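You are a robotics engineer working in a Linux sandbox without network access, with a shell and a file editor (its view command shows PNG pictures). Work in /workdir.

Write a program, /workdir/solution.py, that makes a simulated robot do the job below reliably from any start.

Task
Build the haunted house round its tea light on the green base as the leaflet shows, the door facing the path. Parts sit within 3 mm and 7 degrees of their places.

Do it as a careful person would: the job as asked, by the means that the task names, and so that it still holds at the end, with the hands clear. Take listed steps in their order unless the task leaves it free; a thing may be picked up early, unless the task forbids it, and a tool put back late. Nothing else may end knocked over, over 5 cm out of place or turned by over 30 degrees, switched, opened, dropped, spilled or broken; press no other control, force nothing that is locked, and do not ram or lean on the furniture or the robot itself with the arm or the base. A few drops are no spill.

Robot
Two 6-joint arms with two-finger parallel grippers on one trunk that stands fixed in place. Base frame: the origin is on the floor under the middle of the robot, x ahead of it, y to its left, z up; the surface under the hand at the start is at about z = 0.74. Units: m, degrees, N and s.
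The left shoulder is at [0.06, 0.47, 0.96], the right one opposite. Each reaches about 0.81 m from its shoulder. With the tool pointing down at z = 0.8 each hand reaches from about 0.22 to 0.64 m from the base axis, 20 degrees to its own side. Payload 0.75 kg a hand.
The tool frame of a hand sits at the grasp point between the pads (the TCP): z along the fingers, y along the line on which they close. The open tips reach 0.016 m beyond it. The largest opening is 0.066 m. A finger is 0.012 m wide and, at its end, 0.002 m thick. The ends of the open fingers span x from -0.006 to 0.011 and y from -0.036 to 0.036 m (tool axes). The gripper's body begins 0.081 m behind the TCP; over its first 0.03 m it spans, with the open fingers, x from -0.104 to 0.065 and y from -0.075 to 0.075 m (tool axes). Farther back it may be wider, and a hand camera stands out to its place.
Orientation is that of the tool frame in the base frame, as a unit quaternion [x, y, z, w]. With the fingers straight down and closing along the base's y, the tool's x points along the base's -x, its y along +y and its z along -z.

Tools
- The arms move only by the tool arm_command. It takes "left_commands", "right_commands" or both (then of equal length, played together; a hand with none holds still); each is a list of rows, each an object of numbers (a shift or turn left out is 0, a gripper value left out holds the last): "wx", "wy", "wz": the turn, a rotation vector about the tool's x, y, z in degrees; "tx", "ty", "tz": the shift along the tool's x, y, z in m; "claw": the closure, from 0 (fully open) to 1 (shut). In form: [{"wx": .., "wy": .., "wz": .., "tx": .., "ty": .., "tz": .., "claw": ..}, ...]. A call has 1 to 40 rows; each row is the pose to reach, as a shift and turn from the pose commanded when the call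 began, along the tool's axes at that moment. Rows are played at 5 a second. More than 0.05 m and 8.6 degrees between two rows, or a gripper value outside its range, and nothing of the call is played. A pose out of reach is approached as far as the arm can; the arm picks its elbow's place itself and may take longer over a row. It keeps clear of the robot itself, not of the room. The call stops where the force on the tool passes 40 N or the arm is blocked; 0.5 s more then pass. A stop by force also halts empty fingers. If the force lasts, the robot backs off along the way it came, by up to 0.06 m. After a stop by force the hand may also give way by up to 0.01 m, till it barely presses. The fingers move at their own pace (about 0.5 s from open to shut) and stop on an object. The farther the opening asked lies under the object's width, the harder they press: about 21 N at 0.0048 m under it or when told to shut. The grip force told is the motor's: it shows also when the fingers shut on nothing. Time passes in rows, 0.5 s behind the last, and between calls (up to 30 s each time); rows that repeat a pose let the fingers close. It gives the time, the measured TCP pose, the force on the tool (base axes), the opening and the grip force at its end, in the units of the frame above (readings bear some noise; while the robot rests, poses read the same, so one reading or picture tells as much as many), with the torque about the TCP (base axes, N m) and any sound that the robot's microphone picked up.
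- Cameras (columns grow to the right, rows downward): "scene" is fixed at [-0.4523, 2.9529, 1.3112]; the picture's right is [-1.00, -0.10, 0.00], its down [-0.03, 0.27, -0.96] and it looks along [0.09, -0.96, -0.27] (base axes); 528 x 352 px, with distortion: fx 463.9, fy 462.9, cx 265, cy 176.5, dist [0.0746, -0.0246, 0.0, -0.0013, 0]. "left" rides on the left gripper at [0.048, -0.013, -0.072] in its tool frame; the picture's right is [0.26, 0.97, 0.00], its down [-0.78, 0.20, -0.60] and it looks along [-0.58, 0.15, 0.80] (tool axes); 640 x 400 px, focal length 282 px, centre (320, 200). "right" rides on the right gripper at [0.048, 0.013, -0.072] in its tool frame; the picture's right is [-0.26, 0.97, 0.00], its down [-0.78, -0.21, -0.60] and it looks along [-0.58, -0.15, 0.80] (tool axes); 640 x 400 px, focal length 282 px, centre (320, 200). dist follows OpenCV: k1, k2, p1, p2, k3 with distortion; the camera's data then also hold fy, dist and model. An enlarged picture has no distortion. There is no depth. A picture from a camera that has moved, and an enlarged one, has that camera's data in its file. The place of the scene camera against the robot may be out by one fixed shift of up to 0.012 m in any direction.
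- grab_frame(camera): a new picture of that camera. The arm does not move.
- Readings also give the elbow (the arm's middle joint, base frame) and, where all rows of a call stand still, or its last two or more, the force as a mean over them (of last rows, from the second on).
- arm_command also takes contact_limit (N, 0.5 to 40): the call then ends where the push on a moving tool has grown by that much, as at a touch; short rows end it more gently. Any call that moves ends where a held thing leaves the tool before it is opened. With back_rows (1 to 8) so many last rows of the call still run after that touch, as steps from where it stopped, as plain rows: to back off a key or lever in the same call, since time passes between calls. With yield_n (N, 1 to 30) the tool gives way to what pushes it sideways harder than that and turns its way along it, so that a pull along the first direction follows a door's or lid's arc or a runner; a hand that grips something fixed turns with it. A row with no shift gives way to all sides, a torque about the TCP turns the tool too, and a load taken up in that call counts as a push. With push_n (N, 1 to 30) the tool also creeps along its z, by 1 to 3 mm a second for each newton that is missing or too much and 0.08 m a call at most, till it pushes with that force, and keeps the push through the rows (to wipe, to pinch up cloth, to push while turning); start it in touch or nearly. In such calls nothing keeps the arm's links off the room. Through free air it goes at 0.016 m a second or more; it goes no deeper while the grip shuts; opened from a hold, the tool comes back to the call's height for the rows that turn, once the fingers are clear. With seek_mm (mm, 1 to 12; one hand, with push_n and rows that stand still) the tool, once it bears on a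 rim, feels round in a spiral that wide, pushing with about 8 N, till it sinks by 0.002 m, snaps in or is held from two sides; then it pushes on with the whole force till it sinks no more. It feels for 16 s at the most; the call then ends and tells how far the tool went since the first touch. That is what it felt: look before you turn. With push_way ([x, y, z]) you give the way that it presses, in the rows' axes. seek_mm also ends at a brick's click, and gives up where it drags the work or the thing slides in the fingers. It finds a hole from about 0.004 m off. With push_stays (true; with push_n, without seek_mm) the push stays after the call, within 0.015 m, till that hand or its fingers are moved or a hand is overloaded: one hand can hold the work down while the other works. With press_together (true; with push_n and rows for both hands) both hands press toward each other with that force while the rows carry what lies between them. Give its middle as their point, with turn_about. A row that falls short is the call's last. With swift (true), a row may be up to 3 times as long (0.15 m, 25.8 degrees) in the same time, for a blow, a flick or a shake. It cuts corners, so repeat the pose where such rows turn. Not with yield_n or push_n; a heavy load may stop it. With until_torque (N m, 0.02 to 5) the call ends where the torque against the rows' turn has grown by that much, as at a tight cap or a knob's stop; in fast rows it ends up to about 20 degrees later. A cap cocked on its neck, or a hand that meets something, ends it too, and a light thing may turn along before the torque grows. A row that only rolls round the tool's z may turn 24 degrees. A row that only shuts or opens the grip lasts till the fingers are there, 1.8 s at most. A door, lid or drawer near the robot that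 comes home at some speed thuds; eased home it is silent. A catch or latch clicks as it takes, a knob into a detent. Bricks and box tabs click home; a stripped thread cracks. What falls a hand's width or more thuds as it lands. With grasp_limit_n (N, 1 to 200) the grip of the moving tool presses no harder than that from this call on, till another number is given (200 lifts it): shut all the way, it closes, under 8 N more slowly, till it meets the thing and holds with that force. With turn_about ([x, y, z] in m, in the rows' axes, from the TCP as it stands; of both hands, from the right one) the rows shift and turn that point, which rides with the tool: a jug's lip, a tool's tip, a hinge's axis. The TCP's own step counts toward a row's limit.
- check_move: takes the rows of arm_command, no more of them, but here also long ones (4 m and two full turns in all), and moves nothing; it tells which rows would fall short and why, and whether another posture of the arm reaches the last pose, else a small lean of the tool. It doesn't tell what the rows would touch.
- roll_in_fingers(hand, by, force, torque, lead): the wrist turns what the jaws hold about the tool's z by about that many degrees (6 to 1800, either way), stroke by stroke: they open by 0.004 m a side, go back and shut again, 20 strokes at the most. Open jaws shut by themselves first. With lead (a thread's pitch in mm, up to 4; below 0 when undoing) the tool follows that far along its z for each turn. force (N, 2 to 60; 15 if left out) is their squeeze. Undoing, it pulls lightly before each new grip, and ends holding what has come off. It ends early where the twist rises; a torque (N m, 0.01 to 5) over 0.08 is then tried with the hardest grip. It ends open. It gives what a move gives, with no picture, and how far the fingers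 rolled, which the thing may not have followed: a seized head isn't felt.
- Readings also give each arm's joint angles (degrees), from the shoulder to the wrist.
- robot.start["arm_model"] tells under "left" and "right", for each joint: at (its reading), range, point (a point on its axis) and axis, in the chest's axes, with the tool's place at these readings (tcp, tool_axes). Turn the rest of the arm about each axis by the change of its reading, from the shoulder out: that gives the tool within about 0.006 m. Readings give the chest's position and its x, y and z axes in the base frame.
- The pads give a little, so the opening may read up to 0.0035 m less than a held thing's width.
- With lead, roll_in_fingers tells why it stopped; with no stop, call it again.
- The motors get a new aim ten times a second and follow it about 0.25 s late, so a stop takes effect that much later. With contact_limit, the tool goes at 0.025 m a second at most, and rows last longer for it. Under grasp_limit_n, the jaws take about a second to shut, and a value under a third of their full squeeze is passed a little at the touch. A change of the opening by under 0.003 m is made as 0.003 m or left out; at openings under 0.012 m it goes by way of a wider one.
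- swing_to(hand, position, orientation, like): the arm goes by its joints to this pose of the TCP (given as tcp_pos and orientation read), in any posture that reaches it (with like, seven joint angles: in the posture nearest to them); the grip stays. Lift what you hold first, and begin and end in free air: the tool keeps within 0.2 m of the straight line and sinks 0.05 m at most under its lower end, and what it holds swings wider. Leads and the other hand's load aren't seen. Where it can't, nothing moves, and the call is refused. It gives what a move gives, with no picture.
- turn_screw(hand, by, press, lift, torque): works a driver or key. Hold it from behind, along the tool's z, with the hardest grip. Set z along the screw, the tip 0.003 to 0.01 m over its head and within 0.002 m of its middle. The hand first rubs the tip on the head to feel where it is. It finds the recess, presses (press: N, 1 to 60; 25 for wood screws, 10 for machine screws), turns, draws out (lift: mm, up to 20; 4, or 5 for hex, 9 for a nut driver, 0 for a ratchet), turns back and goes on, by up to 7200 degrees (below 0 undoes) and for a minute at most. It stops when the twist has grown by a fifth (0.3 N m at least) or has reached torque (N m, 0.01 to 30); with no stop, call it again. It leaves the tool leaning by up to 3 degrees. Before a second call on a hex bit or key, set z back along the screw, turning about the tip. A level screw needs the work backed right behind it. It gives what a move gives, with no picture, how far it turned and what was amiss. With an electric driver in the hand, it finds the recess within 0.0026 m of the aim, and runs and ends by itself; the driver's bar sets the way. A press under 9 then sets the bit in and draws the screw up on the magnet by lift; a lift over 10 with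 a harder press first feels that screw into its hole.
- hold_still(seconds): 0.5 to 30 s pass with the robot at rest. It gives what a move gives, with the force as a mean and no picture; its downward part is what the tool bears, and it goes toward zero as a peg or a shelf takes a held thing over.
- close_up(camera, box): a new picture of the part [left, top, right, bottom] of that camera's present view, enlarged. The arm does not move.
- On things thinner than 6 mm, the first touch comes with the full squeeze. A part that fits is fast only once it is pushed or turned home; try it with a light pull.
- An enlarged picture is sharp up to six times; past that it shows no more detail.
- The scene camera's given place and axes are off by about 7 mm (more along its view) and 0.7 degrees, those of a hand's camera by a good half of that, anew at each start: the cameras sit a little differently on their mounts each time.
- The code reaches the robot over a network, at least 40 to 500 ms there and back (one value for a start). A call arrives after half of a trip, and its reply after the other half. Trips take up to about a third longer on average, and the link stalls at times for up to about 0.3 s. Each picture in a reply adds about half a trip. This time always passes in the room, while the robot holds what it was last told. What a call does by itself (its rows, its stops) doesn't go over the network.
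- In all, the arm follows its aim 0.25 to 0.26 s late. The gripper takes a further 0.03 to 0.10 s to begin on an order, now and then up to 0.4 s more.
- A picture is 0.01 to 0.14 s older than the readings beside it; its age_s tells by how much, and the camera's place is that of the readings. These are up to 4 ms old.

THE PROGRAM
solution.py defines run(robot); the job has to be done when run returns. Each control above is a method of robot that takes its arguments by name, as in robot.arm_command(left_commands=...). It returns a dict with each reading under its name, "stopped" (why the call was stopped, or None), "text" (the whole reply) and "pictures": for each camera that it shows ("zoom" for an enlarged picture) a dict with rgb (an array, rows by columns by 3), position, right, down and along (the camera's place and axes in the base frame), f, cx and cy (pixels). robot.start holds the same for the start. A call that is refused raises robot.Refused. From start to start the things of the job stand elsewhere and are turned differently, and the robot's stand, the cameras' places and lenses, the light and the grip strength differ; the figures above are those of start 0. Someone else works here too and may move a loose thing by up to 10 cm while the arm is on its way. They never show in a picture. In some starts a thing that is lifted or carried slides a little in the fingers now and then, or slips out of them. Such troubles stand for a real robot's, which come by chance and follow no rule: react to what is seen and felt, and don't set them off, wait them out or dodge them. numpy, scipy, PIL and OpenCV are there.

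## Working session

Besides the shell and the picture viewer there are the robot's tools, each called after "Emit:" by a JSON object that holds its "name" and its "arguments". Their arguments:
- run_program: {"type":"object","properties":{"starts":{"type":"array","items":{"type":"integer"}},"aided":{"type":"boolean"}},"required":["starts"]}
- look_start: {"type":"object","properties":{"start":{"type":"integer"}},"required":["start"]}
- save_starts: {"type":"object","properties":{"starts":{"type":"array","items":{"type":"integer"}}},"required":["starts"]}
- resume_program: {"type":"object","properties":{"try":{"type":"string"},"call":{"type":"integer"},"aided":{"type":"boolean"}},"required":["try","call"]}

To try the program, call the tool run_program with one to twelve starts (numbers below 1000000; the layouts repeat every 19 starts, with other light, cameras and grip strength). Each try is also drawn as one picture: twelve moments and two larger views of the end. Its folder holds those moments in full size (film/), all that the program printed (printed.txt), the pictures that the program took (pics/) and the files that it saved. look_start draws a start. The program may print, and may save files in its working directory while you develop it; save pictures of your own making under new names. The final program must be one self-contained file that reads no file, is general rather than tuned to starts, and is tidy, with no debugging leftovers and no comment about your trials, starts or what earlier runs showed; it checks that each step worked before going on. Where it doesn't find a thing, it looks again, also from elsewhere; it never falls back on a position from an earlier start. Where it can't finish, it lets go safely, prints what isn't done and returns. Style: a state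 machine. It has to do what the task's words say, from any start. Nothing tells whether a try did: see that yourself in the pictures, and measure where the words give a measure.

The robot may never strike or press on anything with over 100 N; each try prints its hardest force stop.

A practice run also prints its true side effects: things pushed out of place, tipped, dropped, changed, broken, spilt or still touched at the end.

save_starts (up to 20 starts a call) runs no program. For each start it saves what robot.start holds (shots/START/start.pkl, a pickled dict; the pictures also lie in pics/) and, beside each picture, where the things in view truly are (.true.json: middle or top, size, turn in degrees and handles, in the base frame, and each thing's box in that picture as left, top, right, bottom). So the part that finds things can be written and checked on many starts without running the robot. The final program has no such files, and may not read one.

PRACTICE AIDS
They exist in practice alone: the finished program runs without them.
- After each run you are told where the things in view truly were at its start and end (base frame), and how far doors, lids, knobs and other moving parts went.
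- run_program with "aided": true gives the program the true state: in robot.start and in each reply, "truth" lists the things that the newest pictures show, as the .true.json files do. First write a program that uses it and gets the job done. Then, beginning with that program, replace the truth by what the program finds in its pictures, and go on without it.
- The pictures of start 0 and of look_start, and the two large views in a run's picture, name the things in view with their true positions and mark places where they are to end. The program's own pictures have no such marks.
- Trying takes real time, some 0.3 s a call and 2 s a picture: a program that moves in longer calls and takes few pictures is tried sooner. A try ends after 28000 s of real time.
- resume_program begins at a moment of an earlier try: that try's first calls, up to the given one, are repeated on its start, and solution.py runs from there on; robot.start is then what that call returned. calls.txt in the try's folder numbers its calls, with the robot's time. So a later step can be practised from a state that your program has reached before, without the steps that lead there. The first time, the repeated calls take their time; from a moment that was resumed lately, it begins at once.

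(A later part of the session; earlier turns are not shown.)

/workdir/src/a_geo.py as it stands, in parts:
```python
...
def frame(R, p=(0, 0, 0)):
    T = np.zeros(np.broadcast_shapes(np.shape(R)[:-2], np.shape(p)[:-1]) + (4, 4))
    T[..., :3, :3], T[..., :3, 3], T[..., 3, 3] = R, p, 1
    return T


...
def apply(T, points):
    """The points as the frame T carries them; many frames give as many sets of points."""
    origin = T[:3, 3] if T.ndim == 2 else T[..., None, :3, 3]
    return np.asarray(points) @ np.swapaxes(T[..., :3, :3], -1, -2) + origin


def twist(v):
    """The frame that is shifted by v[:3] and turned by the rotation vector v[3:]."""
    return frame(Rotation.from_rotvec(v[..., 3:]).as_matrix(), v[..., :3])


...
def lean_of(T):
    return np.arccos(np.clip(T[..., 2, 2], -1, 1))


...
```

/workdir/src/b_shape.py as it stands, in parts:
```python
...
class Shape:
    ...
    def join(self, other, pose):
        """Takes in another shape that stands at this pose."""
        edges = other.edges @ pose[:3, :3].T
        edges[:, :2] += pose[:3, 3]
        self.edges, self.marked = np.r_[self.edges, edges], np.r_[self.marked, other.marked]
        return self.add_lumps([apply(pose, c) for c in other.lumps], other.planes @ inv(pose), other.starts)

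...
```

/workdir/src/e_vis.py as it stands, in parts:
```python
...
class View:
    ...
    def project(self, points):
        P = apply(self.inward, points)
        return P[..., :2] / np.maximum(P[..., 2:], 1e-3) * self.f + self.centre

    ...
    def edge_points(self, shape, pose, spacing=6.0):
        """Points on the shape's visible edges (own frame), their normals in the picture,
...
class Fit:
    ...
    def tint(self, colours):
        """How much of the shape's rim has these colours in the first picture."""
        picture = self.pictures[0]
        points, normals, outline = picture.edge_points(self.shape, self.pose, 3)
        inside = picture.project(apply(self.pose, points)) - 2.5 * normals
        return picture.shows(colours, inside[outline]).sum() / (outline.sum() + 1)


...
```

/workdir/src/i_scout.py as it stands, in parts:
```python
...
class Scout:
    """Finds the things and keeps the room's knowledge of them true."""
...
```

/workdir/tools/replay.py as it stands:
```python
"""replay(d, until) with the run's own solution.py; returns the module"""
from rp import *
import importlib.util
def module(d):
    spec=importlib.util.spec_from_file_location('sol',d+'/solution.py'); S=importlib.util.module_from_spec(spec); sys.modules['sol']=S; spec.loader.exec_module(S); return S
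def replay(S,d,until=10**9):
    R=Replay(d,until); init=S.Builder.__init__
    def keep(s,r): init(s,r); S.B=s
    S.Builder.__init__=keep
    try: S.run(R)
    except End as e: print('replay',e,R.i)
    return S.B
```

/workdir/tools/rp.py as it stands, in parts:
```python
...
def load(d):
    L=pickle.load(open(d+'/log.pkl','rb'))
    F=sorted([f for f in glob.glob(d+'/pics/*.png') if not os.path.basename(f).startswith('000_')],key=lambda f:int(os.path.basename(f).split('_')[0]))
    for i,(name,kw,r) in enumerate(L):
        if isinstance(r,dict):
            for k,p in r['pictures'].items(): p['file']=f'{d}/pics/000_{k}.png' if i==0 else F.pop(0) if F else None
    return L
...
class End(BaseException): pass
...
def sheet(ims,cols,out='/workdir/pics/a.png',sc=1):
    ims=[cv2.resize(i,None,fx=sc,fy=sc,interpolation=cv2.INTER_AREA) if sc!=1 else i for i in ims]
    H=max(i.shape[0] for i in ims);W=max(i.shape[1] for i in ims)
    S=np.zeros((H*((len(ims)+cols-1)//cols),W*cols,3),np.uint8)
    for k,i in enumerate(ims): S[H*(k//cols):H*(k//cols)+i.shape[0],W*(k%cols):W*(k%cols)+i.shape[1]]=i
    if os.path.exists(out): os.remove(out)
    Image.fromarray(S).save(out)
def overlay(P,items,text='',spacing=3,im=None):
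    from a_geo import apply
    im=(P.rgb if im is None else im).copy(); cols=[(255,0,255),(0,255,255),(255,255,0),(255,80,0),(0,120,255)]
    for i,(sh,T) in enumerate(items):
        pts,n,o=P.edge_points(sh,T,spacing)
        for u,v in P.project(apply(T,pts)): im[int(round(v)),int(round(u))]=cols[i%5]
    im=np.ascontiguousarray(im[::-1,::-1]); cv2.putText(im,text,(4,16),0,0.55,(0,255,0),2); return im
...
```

```bash
cd /workdir; for n in 38 40 45 46 49; do echo "#### $n"; grep -v "study\|      match" runs/024_start$n/trace.txt | cut -c1-190 | head -26; done
```

```text
#### 38
   0 == survey t=0 cpu=1
  18 == find_base t=28 cpu=1
  18 == calibrate t=28 cpu=2
  40 == search t=84 cpu=4
  40    cand leaflet [711 -15 745] l1 s0.80 w11.9 t0.25 | [712 -66 741] l0 s0.53 w-1.1 t0.21 | [717 6 741] l1 s0.53 w-1.2 t0.19
  40    cand wall holder [410 211 739] l0 s0.81 w9.0 t0.96 | [378 219 741] l0 s0.61 w2.1 t0.89 | [408 -722 740] l0 s0.28 w-5.7 t0.98
  40    cand post holder [451 -250 739] l0 s0.73 w8.0 t0.86 | [843 -129 740] l0 s0.40 w-1.3 t0.56 | [801 -176 740] l0 s0.41 w-2.0 t0.03
  40    cand upper storey [568 177 739] l0 s0.81 w7.5 t0.96 | [283 426 787] l122 s0.40 w-2.6 t0.70 | [408 -627 787] l122 s0.38 w-2.9 t0.89
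  40    cand roof [364 327 740] l0 s0.81 w5.8 t0.87 | [164 251 779] l90 s0.53 w-0.2 t0.29 | [276 -327 769] l124 s0.38 w-3.0 t0.43
  40    cand tea light [342 33 741] l0 s0.85 w5.0 t0.54 | [483 -527 764] l132 s0.78 w1.6 t0.36 | [867 182 764] l132 s0.43 w-1.1 t0.93
  42    confirm tea light True [342.3 32.1 740.9] 15 l0
  42    cand chimney [311 -325 740] l0 s0.68 w1.6 t0.86 | [641 -193 772] l180 s0.61 w0.9 t0.71 | [311 -333 772] l180 s0.63 w0.9 t0.50
  44    confirm chimney False [311.4 -324.9 739.2] 71 l0
  46    confirm chimney False [637.5 -191.3 739.9] 33 l1
  46    cand chimney [311 -333 772] l180 s0.63 w0.9 t0.50 | [666 -185 746] l86 s0.57 w0.3 t0.86 | [635 -188 747] l86 s0.49 w-1.0 t0.83
  48    confirm chimney False [311.5 -325.1 738.9] 71 l0
  50    confirm chimney False [637.9 -191.4 739.7] 33 l1
  52    cand chimney [639 -191 740] l0 s0.75 w2.4 t0.95 | [653 -204 746] l86 s0.41 w-1.5 t0.93
  53    confirm chimney False [637.6 -191.5 739.7] 33 l1
  53    cand chimney [653 -204 746] l86 s0.41 w-1.5 t0.93
  57    cand chimney [315 379 746] l86 s0.57 w0.1 t0.00 | [271 506 740] l0 s0.42 w-0.8 t0.31
  57    cand chimney [315 379 746] l86 s0.57 w0.1 t0.00 | [271 506 740] l0 s0.42 w-0.8 t0.31
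  61    cand chimney [222 347 746] l86 s0.59 w0.2 t0.89 | [249 291 746] l86 s0.50 w-0.3 t0.81
  63    confirm chimney False [254.1 348.4 771.7] -0 l180
  64    confirm chimney False [260.9 325.7 739.7] 90 l0
  64    cand chimney 
#### 40
   0 == survey t=0 cpu=0
  18 == find_base t=28 cpu=1
  18 == calibrate t=28 cpu=2
  41 == search t=103 cpu=5
  41    cand leaflet [601 165 744] l1 s0.79 w11.5 t0.28 | [587 189 751] l3 s0.51 w-2.0 t0.17 | [592 69 744] l0 s0.50 w-2.5 t0.09
  41    cand wall holder [274 285 739] l0 s0.81 w5.2 t0.94 | [248 -431 740] l1 s0.47 w-1.1 t0.52 | [754 -40 739] l0 s0.41 w-3.9 t0.38
  43    confirm wall holder True [274.0 283.6 740.6] -90 l0
  43    cand post holder [498 -126 740] l0 s0.75 w8.9 t0.86 | [736 24 740] l0 s0.56 w0.2 t0.62 | [768 -14 740] l1 s0.43 w-2.8 t0.52
  43    cand upper storey [507 331 740] l0 s0.84 w6.7 t0.95 | [282 -543 796] l179 s0.60 w0.7 t0.76 | [270 -425 740] l0 s0.58 w0.4 t0.18
  43    cand roof [382 406 740] l0 s0.82 w5.5 t0.88 | [288 -418 775] l180 s0.56 w0.2 t0.29 | [814 -53 776] l180 s0.47 w-1.9 t0.71
  45    confirm roof True [382.6 406.6 741.2] 154 l0
  45    cand tea light [265 414 740] l0 s0.87 w1.9 t0.46 | [384 -428 765] l132 s0.67 w1.3 t0.36 | [389 -416 764] l132 s0.66 w1.2 t0.07
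  47    confirm tea light True [264.5 412.9 740.6] 14 l0
  47    cand chimney [471 -291 740] l0 s0.80 w3.9 t0.96 | [282 159 740] l0 s0.77 w3.2 t0.55 | [472 -293 772] l180 s0.70 w2.1 t0.38
  49    confirm chimney False [470.9 -291.7 739.3] 77 l0
  51    confirm chimney False [282.6 159.3 738.6] 59 l1
  51    cand chimney [472 -293 772] l180 s0.70 w2.1 t0.38 | [481 -328 746] l86 s0.50 w-0.8 t0.94
  52    confirm chimney False [471.0 -291.6 738.9] 78 l1
  53    confirm chimney False [472.8 -292.6 772.2] -13 l180
  55    cand chimney 
  55    cand chimney 
  59    cand chimney 
  59    cand chimney 
  63    cand chimney [469 -321 746] l86 s0.64 w0.6 t0.87
  65    confirm chimney False [474.7 -313.2 740.0] -10 l0
  65    cand chimney 
#### 45
   0 == survey t=0 cpu=0
  18 == find_base t=30 cpu=1
  18 == calibrate t=30 cpu=2
  41 == search t=117 cpu=5
  41    cand leaflet [618 111 743] l1 s0.84 w14.6 t0.21 | [620 168 741] l1 s0.55 w-0.0 t0.39 | [721 262 741] l1 s0.34 w-9.2 t0.36
  41    cand wall holder [359 358 739] l0 s0.89 w7.6 t0.95 | [363 -349 740] l0 s0.46 w-2.1 t0.62 | [378 -598 740] l0 s0.40 w-3.0 t0.99
  41    cand post holder [474 -81 740] l0 s0.74 w8.2 t0.87 | [824 30 740] l0 s0.41 w-1.6 t0.93 | [971 356 740] l0 s0.27 w-4.5 t0.62
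  41    cand upper storey [525 335 740] l0 s0.88 w7.7 t0.95 | [131 -587 789] l115 s0.54 w-0.1 t0.80 | [364 -470 787] l122 s0.47 w-1.4 t0.93
  41    cand roof [432 453 740] l0 s0.91 w6.9 t0.97 | [268 508 776] l180 s0.50 w-0.4 t0.32 | [889 -85 768] l124 s0.52 w-0.6 t0.76
  41    cand tea light [309 452 740] l0 s0.78 w2.0 t0.70 | [437 -369 764] l132 s0.64 w0.9 t0.33 | [776 -33 764] l132 s0.45 w-0.7 t0.71
  43    confirm tea light True [309.3 452.1 739.7] -4 l0
  43    cand chimney [248 -151 740] l0 s0.82 w4.1 t0.88 | [419 -252 740] l0 s0.80 w3.9 t0.97 | [417 -250 772] l180 s0.68 w1.8 t0.59
  45    confirm chimney False [247.2 -150.9 740.1] 3 l0
  47    confirm chimney False [418.4 -251.4 739.8] -8 l0
  47    cand chimney [417 -250 772] l180 s0.68 w1.8 t0.59 | [253 617 746] l86 s0.69 w0.7 t0.58
  48    confirm chimney False [418.7 -251.3 739.1] 82 l1
  50    confirm chimney False [238.9 585.9 740.7] 15 l1
  52    cand chimney 
  52    cand chimney 
  56    cand chimney 
  56    cand chimney 
  56    no way left [-69 29 83 43 63 32] [-37 47 53 -18 69 72]
  61    cand chimney 
  61    cand chimney 
  61    no way left [-36 47 52 -18 70 72] [-95 36 86 49 83 -7]
  66    cand chimney 
#### 46
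   0 == survey t=0 cpu=1
  18 == find_base t=35 cpu=1
  18 == calibrate t=35 cpu=3
  40 == search t=117 cpu=6
  40    cand leaflet [619 81 744] l1 s0.83 w13.8 t0.20 | [620 13 741] l0 s0.51 w-1.8 t0.12 | [790 -136 740] l0 s0.34 w-9.0 t0.06
  40    cand wall holder [319 285 739] l0 s0.78 w6.2 t0.97 | [309 -542 741] l0 s0.36 w-4.0 t0.71 | [249 -423 740] l0 s0.28 w-4.5 t0.58
  40    cand post holder [406 -113 740] l0 s0.79 w10.1 t0.84 | [824 17 740] l0 s0.38 w-1.9 t0.94 | [929 -93 740] l0 s0.41 w-3.6 t0.97
  40    cand upper storey [496 302 739] l0 s0.86 w7.6 t0.99 | [287 -541 796] l179 s0.50 w-0.7 t0.75 | [262 -419 740] l1 s0.49 w-0.8 t0.47
  40    cand roof [538 433 740] l0 s0.83 w6.5 t0.90 | [388 -434 769] l124 s0.47 w-1.5 t0.50 | [407 -406 769] l124 s0.44 w-1.8 t0.32
  40    cand tea light [346 379 740] l0 s0.79 w2.2 t0.74 | [389 -418 765] l132 s0.65 w1.1 t0.17 | [639 -550 764] l132 s0.52 w-0.2 t0.92
  42    confirm tea light True [346.1 378.5 740.6] 14 l0
  42    cand chimney [249 -112 740] l0 s0.81 w3.8 t0.93 | [249 -261 740] l0 s0.81 w2.4 t0.79
  44    confirm chimney True [249.7 -112.0 738.4] 37 l1
  44    cand chimney [249 -261 740] l0 s0.81 w2.4 t0.79
  45    confirm chimney False [249.4 -261.9 739.5] 20 l0
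  47    cand chimney 
  51    cand chimney 
  55    cand chimney 
  60    cand chimney 
  62    cand chimney [250 -259 772] l180 s0.69 w0.9 t0.90
  64    confirm chimney False [250.0 -261.7 738.6] 20 l1
  68    cand chimney [297 512 746] l86 s0.59 w0.3 t0.96 | [154 417 746] l86 s0.54 w-0.0 t0.84 | [136 466 746] l86 s0.41 w-0.8 t0.85
  70    confirm chimney False [290.1 507.3 739.7] 1 l1
  72    confirm chimney False [155.4 444.3 744.9] -173 l86
  77    cand chimney 
  79    cand chimney 
#### 49
   0 == survey t=0 cpu=1
  18 == find_base t=31 cpu=1
  18 == calibrate t=31 cpu=2
  41 == search t=113 cpu=5
  41    cand leaflet [584 107 744] l1 s0.79 w12.1 t0.17 | [589 220 743] l1 s0.55 w-0.1 t0.31 | [587 50 741] l0 s0.52 w-1.5 t0.06
  41    cand wall holder [271 255 740] l0 s0.84 w7.6 t0.91 | [835 -40 740] l0 s0.36 w-4.2 t0.45 | [877 -631 740] l0 s0.34 w-4.8 t0.54
  41    cand post holder [268 -175 740] l0 s0.77 w8.5 t0.96 | [274 -131 740] l0 s0.51 w-1.8 t0.57 | [672 -37 740] l1 s0.46 w-1.9 t0.16
  41    cand upper storey [481 232 738] l0 s0.80 w6.6 t0.97 | [258 -467 740] l0 s0.51 w-0.6 t0.27 | [264 300 740] l0 s0.36 w-2.2 t0.57
  41    cand roof [292 387 740] l0 s0.79 w4.3 t0.99 | [865 1 768] l124 s0.58 w0.5 t0.50 | [833 265 779] l90 s0.42 w-1.8 t0.00
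  43    confirm roof True [293.4 386.1 741.1] 41 l0
  43    cand tea light [451 393 740] l0 s0.88 w3.7 t0.60 | [380 -483 764] l132 s0.78 w1.8 t0.23 | [296 -286 764] l132 s0.64 w0.8 t0.55
  45    confirm tea light True [451.6 393.3 740.6] -4 l0
  45    cand chimney [391 -129 740] l0 s0.79 w3.8 t0.96 | [381 -305 740] l0 s0.75 w2.7 t0.96 | [391 -129 772] l180 s0.61 w0.9 t0.67
  47    confirm chimney False [392.8 -132.3 736.6] 75 l0
  49    confirm chimney False [380.7 -305.5 739.4] 13 l0
  49    cand chimney [391 -129 772] l180 s0.61 w0.9 t0.67 | [224 503 740] l0 s0.57 w0.1 t0.46 | [381 -309 772] l180 s0.50 w-0.6 t0.36
  50    confirm chimney False [391.2 -129.7 738.3] 75 l1
  52    confirm chimney False [206.4 516.6 740.0] -1 l0
  54    cand chimney 
  54    cand chimney 
  58    cand chimney [381 -326 746] l86 s0.65 w0.6 t0.94
  60    confirm chimney False [387.6 -320.3 771.9] 22 l180
  60    cand chimney 
  64    cand chimney [153 312 746] l86 s0.62 w0.5 t0.94 | [177 275 760] l86 s0.61 w0.4 t0.89
  64    no way left [-74 47 55 43 83 -25] [-102 11 111 14 99 -39]
  67    confirm chimney False [151.2 321.7 740.1] 39 l0
```

```bash
cd /workdir && for n in 38 40 45 46 49; do grep -B3 "confirm chimney False" runs/024_start$n/trace.txt | cut -c1-100 | head -8 | grep "l0 s"; done; grep -B3 "confirm chimney True" runs/024_start{39,41,43,44,48}/trace.txt | grep "match l0" | cut -c1-100; cd tools; export OMP_NUM_THREADS=1; cat > t18.py <<'E'
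from replay import *
ims=[]
for n in (38,40,45,49):
    d=f'../runs/024_start{n}'; S=module(d); plain=S.Scout.match
    def match(s,p,t,at,rests,w,*a):
        f=plain(s,p,t,at,rests,w,*a)
        if w==.02 and t.kind is S.CHIMNEY and S.lean_of(rests[0])<.1:
            ims.append(overlay(p,[(f.shape,f.pose)],f'{n} s{f.share:.2f} t{f.tint(["red"]):.2f}',5))
            pts,nn,o=p.edge_points(f.shape,f.pose,3); uv=(p.project(S.apply(f.pose,pts))-2.5*nn)[o].round().astype(int); print(n,p.white,np.percentile(p.hsv[uv[:,1],uv[:,0]],[10,50,90],axis=0).ravel()); raise End('x')
        return f
    S.Scout.match=match
    replay(S,d,60)
sheet(ims,2)
E
python t18.py
```

```text
  44       match l0 s0.62 n139 w0.8 t0.65
  49       match l0 s0.65 n139 w1.2 t0.47
  45       match l0 s0.60 n139 w0.6 t0.56
  47       match l0 s0.67 n119 w1.3 t0.66
  45       match l0 s0.67 n160 w1.5 t0.48
  47       match l0 s0.70 n151 w1.8 t0.83
  49       match l0 s0.69 n118 w1.5 t0.65
runs/024_start43/trace.txt-  47       match l0 s0.76 n160 w2.7 t0.68
runs/024_start44/trace.txt-  44       match l0 s0.80 n119 w2.8 t0.83
runs/024_start48/trace.txt-  44       match l0 s0.82 n150 w3.4 t0.88
38 [168.71 163.32 153.15] [1.97 0.32 0.48 4.44 0.57 0.54 8.04 0.77 0.78]
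replay x 44
40 [210.78 192.88 178.6 ] [-2.8   0.24  0.67 -0.07  0.41  0.76  1.    0.73  1.02]
replay x 49
45 [144.7  139.36 129.52] [ 2.45  0.35  0.36  8.25  0.49  0.46 15.38  0.78  0.79]
replay x 45
49 [195.84 179.05 164.58] [-0.2   0.34  0.39  0.62  0.58  0.49  2.79  0.7   0.98]
replay x 47
```

View /workdir/pics/a.png

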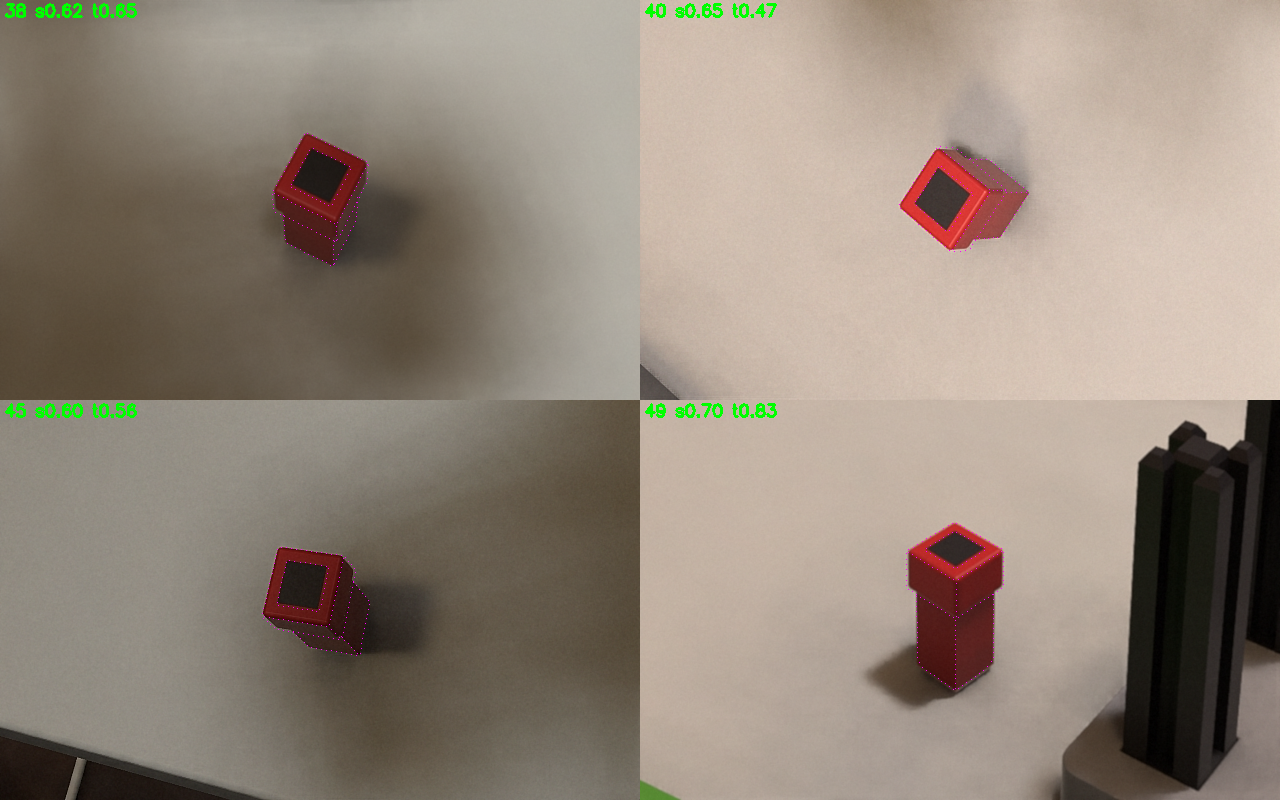

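```bash
cd /workdir && echo "### 47"; head -40 runs/024_start47/trace.txt | cut -c1-100 | awk '{printf "%s; ", $0} END {print ""}' | tr -s ' '; echo "### 42"; grep -v "study\|      match" runs/024_start42/trace.txt | cut -c1-260 | sed -n '18,75p'
```

```text
### 47
 0 == survey t=0 cpu=1; 18 == find_base t=34 cpu=1; 18 == calibrate t=34 cpu=2; 18 study left True; 18 study left False; 18 study left True; 18 study left True; 18 study right True; 18 study right False; 18 study right False; 18 study right True; 20 study left False; 22 study left False; 24 study left False; 26 study left True; 28 study left True; 30 study left False; 32 study left False; 34 study left True; 36 study left True; 37 SETBACK the views of the base disagree; 37 == survey t=91 cpu=5; 55 == find_base t=123 cpu=6; 55 == calibrate t=123 cpu=7; 55 study left True; 55 study left False; 55 study left True; 55 study left True; 55 study right True; 55 study right False; 55 study right False; 55 study right True; 57 study left False; 59 study left False; 61 study left False; 63 study left True; 65 study left True; 67 study left True; 69 study left False; 71 study left False; 
### 42
  48    fit tea light: s0.94 n106 d[-0.5 -0.0 0.6][0.0 -0.1 -0.7]
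  48    refit tea light True [338.9 139.3 741.2] 12.0 lean 0.3
  48 == grasp t=163 cpu=56
  54    homed [0.64 -0.19 0.74] in 2
  55 == carry t=174 cpu=56 width 34.9
  58 == aim t=185 cpu=57 width 34.9
  60    fit tea light: s0.90 n131 d[-0.7 0.2 -1.1][0.2 0.8 0.2]
  60 == insert t=185 cpu=57
  68    lower e0 left 0.4 n7 [1.6 -0.1 10.3]1.4 [0.9 -0.1 5.7]1.9 [-0.7 0.4 3.8]1.0 [-1.2 0.5 1.9]1.4 [-1.4 0.6 1.7]1.4 [-0.3 0.3 1.8]1.7 [-0.1 0.2 0.4]1.8
  68 == release t=196 cpu=57
  71 == check t=201 cpu=57
  72    fit tea light: s0.94 n106 d[0.8 -0.1 1.1][-0.1 -0.1 -0.3]
  72    refit tea light True [435.8 445.1 741.1] 12.4 lean 0.1
  72 == choose t=201 cpu=57
  72 == approach t=201 cpu=57 base left cost 0.00 tilt 0 w 55+5 at [523.8 164.8 740.0] -4 to [380.0 100.0 740.0]
  76    fit base: s0.99 n266 d[-0.2 0.0 0.9][-0.2 0.0 0.1]
  76    refit base True [523.7 164.8 740.9] -4.3 lean 0.2
  76 == grasp t=213 cpu=58
  82    homed [-0.47 -0.42 -0.12] in 2
  83 == drag t=225 cpu=58 width 54.7
  86 == release t=239 cpu=58
  89 == check t=246 cpu=58
  90    fit base: s0.98 n226 d[0.7 0.2 0.9][-0.2 -0.1 0.6]
  90    refit base True [385.2 100.2 740.9] -92.7 lean 0.2
  90 == choose t=246 cpu=58
  90 == approach t=246 cpu=59 tea light left cost 0.23 tilt 0 w 37+11 at [435.8 445.1 741.1] 12 to [405.2 99.3 754.9]
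  94    fit tea light: s0.94 n105 d[-0.3 -0.0 0.0][-0.0 -0.0 0.1]
  94    refit tea light True [435.6 445.0 741.1] 12.5 lean 0.2
  94 == grasp t=260 cpu=60
 100    homed [0.82 0.23 0.01] in 3
 101 == carry t=271 cpu=60 width 34.9
 103 STOPPED stopped in row 21 (left hand): the held thing left the tool; the commanded pose is now the measured one
 104 SETBACK stopped in row 21 (left hand): the held thing left the tool; the commanded pose is now the measured one
 104 == recover t=281 cpu=61
 109 == choose t=288 cpu=61
 109 == search t=288 cpu=61
 109    try_seats tea light False
 109    cand tea light 
 111    cand tea light [736 -493 765] l132 s0.57 w0.1 t0.67 | [475 560 764] l132 s0.57 w0.1 t0.33 | [494 -239 765] l132 s0.56 w0.0 t0.54
 113    confirm tea light False [737.7 -528.4 763.7] -167 l132
 118    cand tea light [545 252 764] l132 s0.56 w0.1 t0.51 | [549 262 765] l132 s0.53 w-0.3 t0.57 | [627 609 764] l132 s0.45 w-0.4 t0.85
 119    confirm tea light False [558.7 241.7 765.0] -150 l132
 120    confirm tea light False [540.8 241.3 765.6] 93 l132
 125    cand tea light [272 467 764] l132 s0.59 w0.2 t0.37 | [630 -568 765] l132 s0.50 w-0.2 t0.75 | [640 -602 740] l0 s0.47 w-0.3 t0.55
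 127    confirm tea light False [307.3 465.1 764.1] -76 l132
 129    confirm tea light False [624.4 -599.5 764.2] 36 l132
 134    cand tea light [544 240 764] l132 s0.74 w1.1 t0.41 | [268 -581 765] l132 s0.51 w-0.2 t0.91 | [843 -467 740] l0 s0.45 w-0.4 t0.62
 136    confirm tea light False [542.9 246.8 765.1] 55 l132
 138    confirm tea light False [306.0 -580.9 765.4] -73 l132
 143    cand tea light [321 -397 764] l132 s0.45 w-0.9 t0.96 | [272 -381 765] l132 s0.36 w-2.1 t0.35 | [270 -301 764] l132 s0.35 w-2.2 t0.31
 145    confirm tea light False [285.9 -416.8 764.2] 56 l132
 149    cand tea light [809 328 764] l132 s0.66 w0.7 t0.55 | [439 510 765] l132 s0.68 w0.5 t0.91 | [526 566 764] l132 s0.46 w-0.4 t0.71
 151    confirm tea light False [801.2 310.4 764.6] 97 l132
 153    confirm tea light False [451.0 505.1 764.5] -14 l132
 157    cand tea light [739 -509 764] l132 s0.70 w0.7 t0.69 | [636 -581 764] l132 s0.61 w0.3 t0.71
 159    confirm tea light False [749.9 -542.0 763.7] 65 l132
 161    confirm tea light False [638.6 -604.8 764.0] 124 l132
 166    cand tea light [778 -450 765] l132 s0.50 w-0.3 t0.50 | [736 -534 764] l132 s0.51 w-0.3 t0.73 | [631 -591 765] l132 s0.45 w-0.9 t0.97
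```

```bash
cd /workdir && echo "### 43"; grep -n -B14 -A6 "STOPPED" runs/024_start43/trace.txt | cut -c1-230; echo "### 41"; grep -B10 -A12 "STOPPED" runs/024_start41/trace.txt | cut -c1-230; echo "### 48"; grep -B5 -A3 "fell short" runs/024_start48/trace.txt runs/024_start46/trace.txt | cut -c22-230
```

```text
### 43
248- 416    lower e6 left 0.8 n11 [-1.0 0.1 6.4]1.7 [-1.1 -0.2 2.2]-0.8 [-1.0 -0.2 2.2]0.4 [-0.6 -0.7 2.1]0.0 [1.0 -0.1 1.9]0.3 [1.1 0.0 1.8]0.2 [1.0 0.1 1.7]-0.6 [0.3 -0.0 -0.1]-1.3 [0.3 -0.5 -0.5]0.3 [0.5 -0.5 -2.4]0.0 [0.5 -0.9
249- 416 == release t=697 cpu=76
250- 419 == check t=702 cpu=76
251- 421    fit base: s0.90 n882 d[0.4 -0.7 -0.3][0.2 0.2 0.0]
252- 421    fit base: s0.95 n467 d[-0.5 0.5 0.1][-0.1 -0.3 -0.0]
253- 421    fit upper storey: s0.91 n417 d[-0.1 -0.2 0.3][-0.3 -0.0 -0.1]
254- 421    gauge 11
255- 421 == choose t=702 cpu=76
256- 421 == approach t=702 cpu=76 roof left cost 0.09 tilt 30 w 20+11 at [366.4 312.2 741.1] 128 to [386.8 -23.1 864.8]
257- 423    fit roof: s0.85 n284 d[-1.1 -0.3 0.2][-0.3 -0.2 -0.0]
258- 423    refit roof True [367.3 311.5 741.4] 127.9 lean 0.2
259- 423 == grasp t=708 cpu=77
260- 430    homed [0.68 -0.67 0.12] in 3
261- 431 == carry t=718 cpu=77 width 18.9
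262: 433 STOPPED stopped in row 23 (left hand): the held thing left the tool; the commanded pose is now the measured one
263- 434 SETBACK stopped in row 23 (left hand): the held thing left the tool; the commanded pose is now the measured one
264- 434 == recover t=728 cpu=78
265- 439 == choose t=735 cpu=78
266- 439 == search t=735 cpu=78
267- 440    fit upper storey: s0.49 n414 d[0.4 0.2 -0.1][-0.4 0.4 -0.4]
268- 440    fit base: s0.63 n627 d[0.3 0.4 0.2][-0.0 0.1 -0.2]
### 41
  47    cand chimney [286 -177 740] l0 s0.76 w3.0 t0.80 | [224 614 746] l86 s0.56 w0.1 t0.92 | [227 588 746] l86 s0.46 w-0.4 t0.89
  49       match l1 s0.87 n121 w3.5 t0.77
  49       match l86 s0.47 n119 w-0.9 t0.45
  49       match l179 s0.45 n110 w-1.1 t0.61
  49    confirm chimney True [287.1 -179.0 736.8] 100 l1
  49 == choose t=158 cpu=36
  49 == approach t=158 cpu=51 base left cost 0.00 tilt 0 w 55+5 at [330.2 124.5 740.0] 114 to [340.0 60.0 740.0]
  52    fit base: s0.99 n446 d[-0.4 0.3 0.3][-0.1 0.0 0.3]
  52    refit base True [330.1 124.0 740.3] 114.2 lean 0.1
  52 == grasp t=184 cpu=51
  60 STOPPED stopped in row 2 (left hand): the force on the tool passed its limit at 46 N (the readings are from after the stop); the commanded pose is now the measured one
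  61 SETBACK stopped in row 2 (left hand): the force on the tool passed its limit at 46 N (the readings are from after the stop); the commanded pose is now the measured one
  61 == recover t=196 cpu=52
  65 == choose t=202 cpu=52
  65 == approach t=202 cpu=52 base left cost 0.00 tilt 0 w 55+5 at [330.1 124.0 740.3] 114 to [340.0 60.0 740.0]
  67    fit base: s0.19 n441 d[-0.9 0.3 0.3][-0.1 0.1 0.3]
  67    refit base False [330.1 124.0 740.3] 114.2 lean 0.1
  67 SETBACK the base is not where it was
  67 == search t=203 cpu=52
  67    try_seats base False
  67    cand base 
  69    cand base [414 127 740] l0 s0.94 w7.5 t0.82 | [406 145 739] l0 s0.42 w-2.5 t0.62 | [451 15 741] l1 s0.31 w-4.7 t0.39
  69 == choose t=203 cpu=53
### 48
e.txt- 621 == approach t=1128 cpu=111 chimney left cost 0.10 tilt 30 w 15+11 at [318.7 -71.2 738.5] 0 to [385.7 106.4 890.5]
e.txt- 621    no way left [-28 -1 137 -36 51 8] [-75 52 55 34 67 96]
e.txt- 625    fit chimney: s0.76 n88 d[0.6 -1.7 -0.5][-0.1 -0.0 -0.1]
e.txt- 625    refit chimney True [319.3 -72.9 738.0] 0.0 lean 1.1
e.txt- 625 == grasp t=1147 cpu=113
e.txt: 633 SETBACK the arm fell short
e.txt- 633 == recover t=1156 cpu=113
e.txt- 637 == choose t=1162 cpu=113
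e.txt- 637 == approach t=1162 cpu=114 chimney left cost 0.04 tilt 20 w 15+11 at [319.3 -72.9 738.0] 0 to [385.7 106.4 890.5]

e.txt-  96       match l86 s0.17 n114 w-4.1 t0.00
e.txt-  96       match l180 s0.24 n76 w-2.7 t0.00
e.txt-  96    confirm chimney False [159.6 501.4 740.1] 86 l0
e.txt-  96 == give_up t=266 cpu=43
e.txt-  96 == park t=266 cpu=43
e.txt:  98 SETBACK the arm fell short
e.txt-  98 == recover t=274 cpu=43
e.txt- 102 == give_up t=281 cpu=43
e.txt- 102 == park t=281 cpu=43
```

```bash
cd /workdir/tools && cat > calls.py <<'E'
from rp import *
d=sys.argv[1]; L=pickle.load(open(d+'/log.pkl','rb'))
for i in range(int(sys.argv[2]),int(sys.argv[3])+1):
    n,k,r=L[i]
    if n in('arm_command','swing_to'):
        s=k.get('hand') or list(k)[0].split('_')[0]; rows=k.get(s+'_commands',[{}]); w=rows[-1]
        print(i,n[:3],s[0],len(rows),' '.join(f'{w.get(a,0)*m:.1f}' for a,m in zip(('tx','ty','tz','wx','wy','wz','claw'),(1e3,1e3,1e3,1,1,1,1))),'| t',r['time_s'],np.array(r[s+'_tcp_pos'])*1000,np.array(r[s+'_joint angles'])[[0,1,3,4,5,6]],'F',np.array(r[s+'_contact_force']),'w',r[s+'_width'],r[s+'_grip_force'],(r['stopped'] or '')[:40], ' '.join(l for l in r['text'].split('\n') if not re.match('(left|right|chest|time)',l))[:int(sys.argv[4]) if len(sys.argv)>4 else 0])
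    else: print(i,n,k)
E
python calls.py ../runs/024_start41 52 62 200; python calls.py ../runs/024_start48 626 634 300;  python calls.py ../runs/024_start46 97 99 300
```

```text
52 close_up {'camera': 'left', 'box': [100, 0, 565, 290]}
53 arm l 1 0.0 0.0 0.0 0.0 0.0 0.0 0.1 | t 185.3 [340.8 136.  833.4] [  49.9   27.2   96.4    0.2   57.3 -105.4] F [-2.4  1.5  0.6] w 0.06 0.0  
54 arm l 4 -2.1 2.8 37.7 -0.5 0.1 -0.5 0.0 | t 186.9 [343.1 133.4 798.5] [  49.9   31.3   97.4    0.2   51.6 -105. ] F [ 1.2 -1.1  1. ] w 0.06 0.1  
55 arm l 5 0.1 0.1 20.0 -0.0 -0.0 -0.1 0.0 | t 188.6 [342.4 132.6 778.2] [  50.    33.7   97.8    0.2   48.8 -104.9] F [ 1.6 -1.4  1.2] w 0.06 0.1  
56 arm l 3 1.0 0.1 8.1 0.0 0.0 0.0 0.0 | t 189.9 [342.3 132.9 769.8] [  50.    34.8   97.8    0.2   47.8 -104.9] F [0.1 0.1 2.5] w 0.06 0.2  
57 arm l 2 -0.3 -0.1 4.9 0.0 0.0 0.0 0.0 | t 191.0 [342.5 132.7 769.4] [  50.    34.8   97.8    0.2   47.6 -104.9] F [-1.4  3.  18.4] w 0.0607 2.1  
58 arm l 2 -0.0 -0.0 4.6 0.0 0.0 0.0 0.0 | t 192.2 [342.8 132.4 769.4] [  50.    34.8   97.8    0.2   47.5 -104.9] F [-5.1  5.2 20.7] w 0.0612 4.1  
59 arm l 2 0.7 2.7 2.3 0.0 0.0 0.0 0.0 | t 193.3 [343.  132.1 769.6] [  50.    34.8   97.8    0.1   47.4 -104.8] F [-8.2 10.5 28. ] w 0.0615 5.0  
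60 arm l 2 -1.7 -6.6 7.8 0.0 0.0 0.0 0.0 | t 194.6 [342.3 132.6 769.8] [  50.    34.6   98.1    0.1   47.2 -104.7] F [-1.7  2.4  0.5] w 0.06 0.0 stopped in row 2 (left hand): the force  stops so far: 1, the hardest at 46 N stopped in row 2 (left hand): the force on the tool passed its limit at 46 N (the readings are from after the stop); the commanded pose is now the measured one
61 swi l 1 0.0 0.0 0.0 0.0 0.0 0.0 0.0 | t 195.5 [342.7 132.8 770. ] [  50.    34.6   98.1    0.    47.3 -104.7] F [-0.6  2.3 -0.5] w 0.063 0.0  stops so far: 1, the hardest at 46 N
62 arm l 6 0.9 4.8 -39.9 -1.1 0.3 0.0 0.0 | t 197.4 [342.3 132.6 799. ] [  50.    31.1   97.6    0.1   51.3 -104.7] F [-0.3  0.  -2.4] w 0.063 0.1  stops so far: 1, the hardest at 46 N
626 arm l 1 0.0 0.0 0.0 0.0 0.0 0.0 0.6 | t 1148.3 [310.5 -76.2 843.9] [ 75.2  51.9  54.7 -33.8  66.8 -95.8] F [-1.8  6.9  1.2] w 0.026 0.0  
627 arm l 4 -17.9 0.1 27.1 0.0 0.0 0.4 0.0 | t 1149.9 [310.6 -76.7 814.2] [ 75.1  54.4  55.7 -34.7  63.8 -93.6] F [ 0.8 -0.7  1.5] w 0.026 0.0  
628 arm l 6 -13.8 4.4 21.8 -0.8 0.2 -0.2 0.0 | t 1151.2 [311.2 -80.  806.7] [ 75.1  55.6  54.9 -34.9  63.  -93.3] F [ 0.6 -0.7  1.1] w 0.026 0.0  
629 arm l 5 -4.6 -3.6 4.5 0.0 0.0 0.0 0.0 | t 1152.5 [311.1 -79.9 804.6] [ 75.2  55.6  55.3 -35.   62.5 -93.1] F [ 1.1 -3.   2.6] w 0.026 0.0  
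630 arm l 5 -12.0 -1.4 17.8 0.0 0.0 0.0 0.0 | t 1153.5 [311.  -79.8 804.5] [ 75.2  55.6  55.4 -35.   62.5 -93. ] F [ 1.8 -2.6  4.7] w 0.026 0.1  
631 arm l 5 -9.5 0.3 15.7 0.0 0.0 0.0 0.0 | t 1154.4 [311.1 -79.8 804.5] [ 75.2  55.6  55.4 -35.   62.4 -93. ] F [-0.6  0.9  3.9] w 0.026 0.0  
632 arm l 5 -17.9 -7.3 19.5 0.0 0.0 0.0 0.0 | t 1155.4 [311.1 -79.8 804.5] [ 75.2  55.6  55.3 -35.1  62.4 -93. ] F [0.8 0.7 3.7] w 0.026 0.0  
633 swi l 1 0.0 0.0 0.0 0.0 0.0 0.0 0.0 | t 1156.4 [311.1 -79.9 804.6] [ 75.2  55.6  55.3 -35.1  62.4 -93.1] F [0.3 1.5 2.1] w 0.026 0.2  
634 arm l 6 18.5 3.5 -27.2 -0.9 0.3 -0.6 0.0 | t 1158.3 [310.9 -77.9 817.9] [ 75.1  54.4  55.  -34.5  64.3 -94.4] F [-0.5  0.1 -1.3] w 0.026 0.0  
97 arm l 15 -166.9 -86.4 -219.2 -7.7 -8.6 -68.6 0.0 | t 272.9 [ 207.9  370.7 1088.9] [ 46.2 -42.6 121.1 -11.   89.9  19.2] F [ 0.7  0.5 -1.8] w 0.0659 0.0  
98 swi l 1 0.0 0.0 0.0 0.0 0.0 0.0 0.0 | t 274.1 [ 207.1  371.7 1090.7] [ 45.9 -43.2 121.1 -10.7  89.9  18.8] F [ 0.2 -1.   0. ] w 0.0659 0.1  
99 arm l 5 -6.7 2.0 -19.8 0.0 0.2 0.5 0.0 | t 276.1 [ 205.3  373.6 1111.9] [ 45.8 -43.1 117.  -10.7  93.2  17.7] F [-1.1  0.9 -3.6] w 0.0659 0.0  
```

```bash
cd /workdir/tools && python calls.py ../runs/024_start43 430 435 300;  python calls.py ../runs/024_start42 100 105 300; grep -h "sound\|thud" -o ../runs/024_start4*/printed.txt | head -3; python - <<'E'
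from rp import *
import f_arm as M
for n,i in ((43,433),(42,103)):
    L=pickle.load(open(f'../runs/024_start{n}/log.pkl','rb')); r=L[i-1][2]; s='left'
    T=M.frame(M.Rotation.from_quat(r[s+'_orientation']).as_matrix(),r[s+'_tcp_pos'])
    V=np.array([[w[a] for a in('tx','ty','tz','wx','wy','wz')] for w in L[i][1]['left_commands']])*np.r_[1,1,1,M.DEG,M.DEG,M.DEG]
    P=T@M.twist(V); print(len(P)); print((P[::3,:3,3]*1000).round(0).T); print((M.lean_of(P[::3]@M.frame(M.DOWN))/M.DEG).round(0)); print([ (k,v) for k,v in L[i][2].items() if 'sound' in k or 'heard' in k], [ (k,v) for k,v in L[i+1][2].items() if 'sound' in k or 'heard' in k]); print(L[i][2].keys())
E
```

```text
430 arm l 1 5.0 -0.5 -4.3 0.0 0.0 0.0 0.0 | t 716.9 [366.8 313.7 785.6] [ 32.5  37.6  96.3  -9.7  78.  -14.2] F [ 0.4 -0.9 -0.2] w 0.0311 0.1  
431 arm l 1 0.0 0.0 0.0 0.0 0.0 0.0 1.0 | t 717.9 [366.7 313.8 785.7] [ 32.5  37.6  96.3  -9.7  78.  -14.2] F [ 1.8 -0.7 -0.3] w 0.0189 33.1  
432 arm l 6 16.0 1.7 -36.3 -0.5 -1.8 0.0 0.0 | t 720.9 [367.4 313.5 816.8] [ 32.5  33.5  96.3  -9.7  81.6 -15. ] F [-1.   0.9 -2.5] w 0.0186 33.2  
433 arm l 25 -163.1 -194.7 -228.5 -66.7 1.0 117.0 0.0 | t 726.6 [380.6  -9.3 979.2] [  64.8   33.5   61.6  -27.6   69.2 -114.5] F [-0.3 -2.3  0.6] w 0.0 26.2 stopped in row 23 (left hand): the held  stopped in row 23 (left hand): the held thing left the tool; the commanded pose is now the measured one
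434 swi l 1 0.0 0.0 0.0 0.0 0.0 0.0 0.0 | t 727.5 [380.6  -9.2 979.2] [  64.8   33.5   61.6  -27.6   69.2 -114.5] F [-0.5  0.7 -0.6] w 0.0 25.8  
435 arm l 1 0.0 0.0 0.0 0.0 0.0 0.0 0.6 | t 728.5 [380.1  -9.4 979. ] [  64.8   33.5   61.6  -27.4   69.2 -114.5] F [ 1.3 -1.1  0.7] w 0.0251 0.1  
100 arm l 1 0.3 -0.3 0.5 0.0 0.0 0.0 0.0 | t 269.3 [447.1 441.9 764.6] [  4.7  27.4 114.   -1.9  35.6  14.2] F [0.7 0.  1.8] w 0.0477 0.0  
101 arm l 1 0.0 0.0 0.0 0.0 0.0 0.0 1.0 | t 271.1 [446.9 441.7 764.3] [  4.7  27.5 114.1  -1.9  35.6  14.3] F [-0.6 -0.2  3.5] w 0.0349 29.7  
102 arm l 7 -12.9 -1.5 -46.4 0.5 -2.6 -0.2 0.0 | t 274.2 [449.1 442.5 795.5] [  4.7  23.1 113.4  -1.9  40.4  14.1] F [-1.5  0.6 -2.9] w 0.0349 30.0  
103 arm l 26 96.7 -348.2 -14.4 4.1 0.2 104.6 0.0 | t 279.6 [507.2 179.1 881.1] [ 34.3  29.2  84.8  -4.5  48.3 -53.8] F [ 2.6 -1.4 -0.5] w 0.0 23.5 stopped in row 21 (left hand): the held  stopped in row 21 (left hand): the held thing left the tool; the commanded pose is now the measured one
104 swi l 1 0.0 0.0 0.0 0.0 0.0 0.0 0.0 | t 280.6 [506.6 179.5 880.8] [ 34.3  29.2  84.8  -4.5  48.5 -53.8] F [ 0.2 -0.1  0.9] w 0.0 23.9  
105 arm l 1 0.0 0.0 0.0 0.0 0.0 0.0 0.4 | t 281.8 [506.7 179.4 880.9] [ 34.3  29.2  84.8  -4.5  48.5 -53.8] F [ 0.2  1.1 -0.2] w 0.0413 0.0  
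25
[[ 363.  387.  405.  416.  417.  409.  391.  380.  378.]
 [ 316.  278.  229.  176.  121.   67.   16.  -11.  -11.]
 [ 805.  828.  850.  878.  913.  954. 1000.  962.  924.]]
[34. 27. 21. 18. 19. 23. 30. 30. 28.]
[] []
dict_keys(['stopped', 'text', 'time_s', 'left_tcp_pos', 'left_orientation', 'left_contact_force', 'left_ft_torque', 'left_width', 'left_grip_force', 'left_joint angles', 'left_elbow', 'right_tcp_pos', 'right_orientation', 'right_contact_force', 'right_ft_torque', 'right_width', 'right_grip_force', 'right_joint angles', 'right_elbow', "left joints allow a turn about the tool's z of", 'chest position', 'chest axes', 'stopped in row 23 (left hand)', 'pictures'])
26
[[451. 475. 506. 534. 557. 567. 523. 457. 401.]
 [443. 426. 398. 368. 334. 300. 207. 127.  84.]
 [807. 841. 867. 897. 931. 934. 882. 832. 801.]]
[ 4.  9. 15. 22. 29. 31. 20.  9.  2.]
[] []
dict_keys(['stopped', 'text', 'time_s', 'left_tcp_pos', 'left_orientation', 'left_contact_force', 'left_ft_torque', 'left_width', 'left_grip_force', 'left_joint angles', 'left_elbow', 'right_tcp_pos', 'right_orientation', 'right_contact_force', 'right_ft_torque', 'right_width', 'right_grip_force', 'right_joint angles', 'right_elbow', "left joints allow a turn about the tool's z of", 'chest position', 'chest axes', 'stopped in row 21 (left hand)', 'pictures'])
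```

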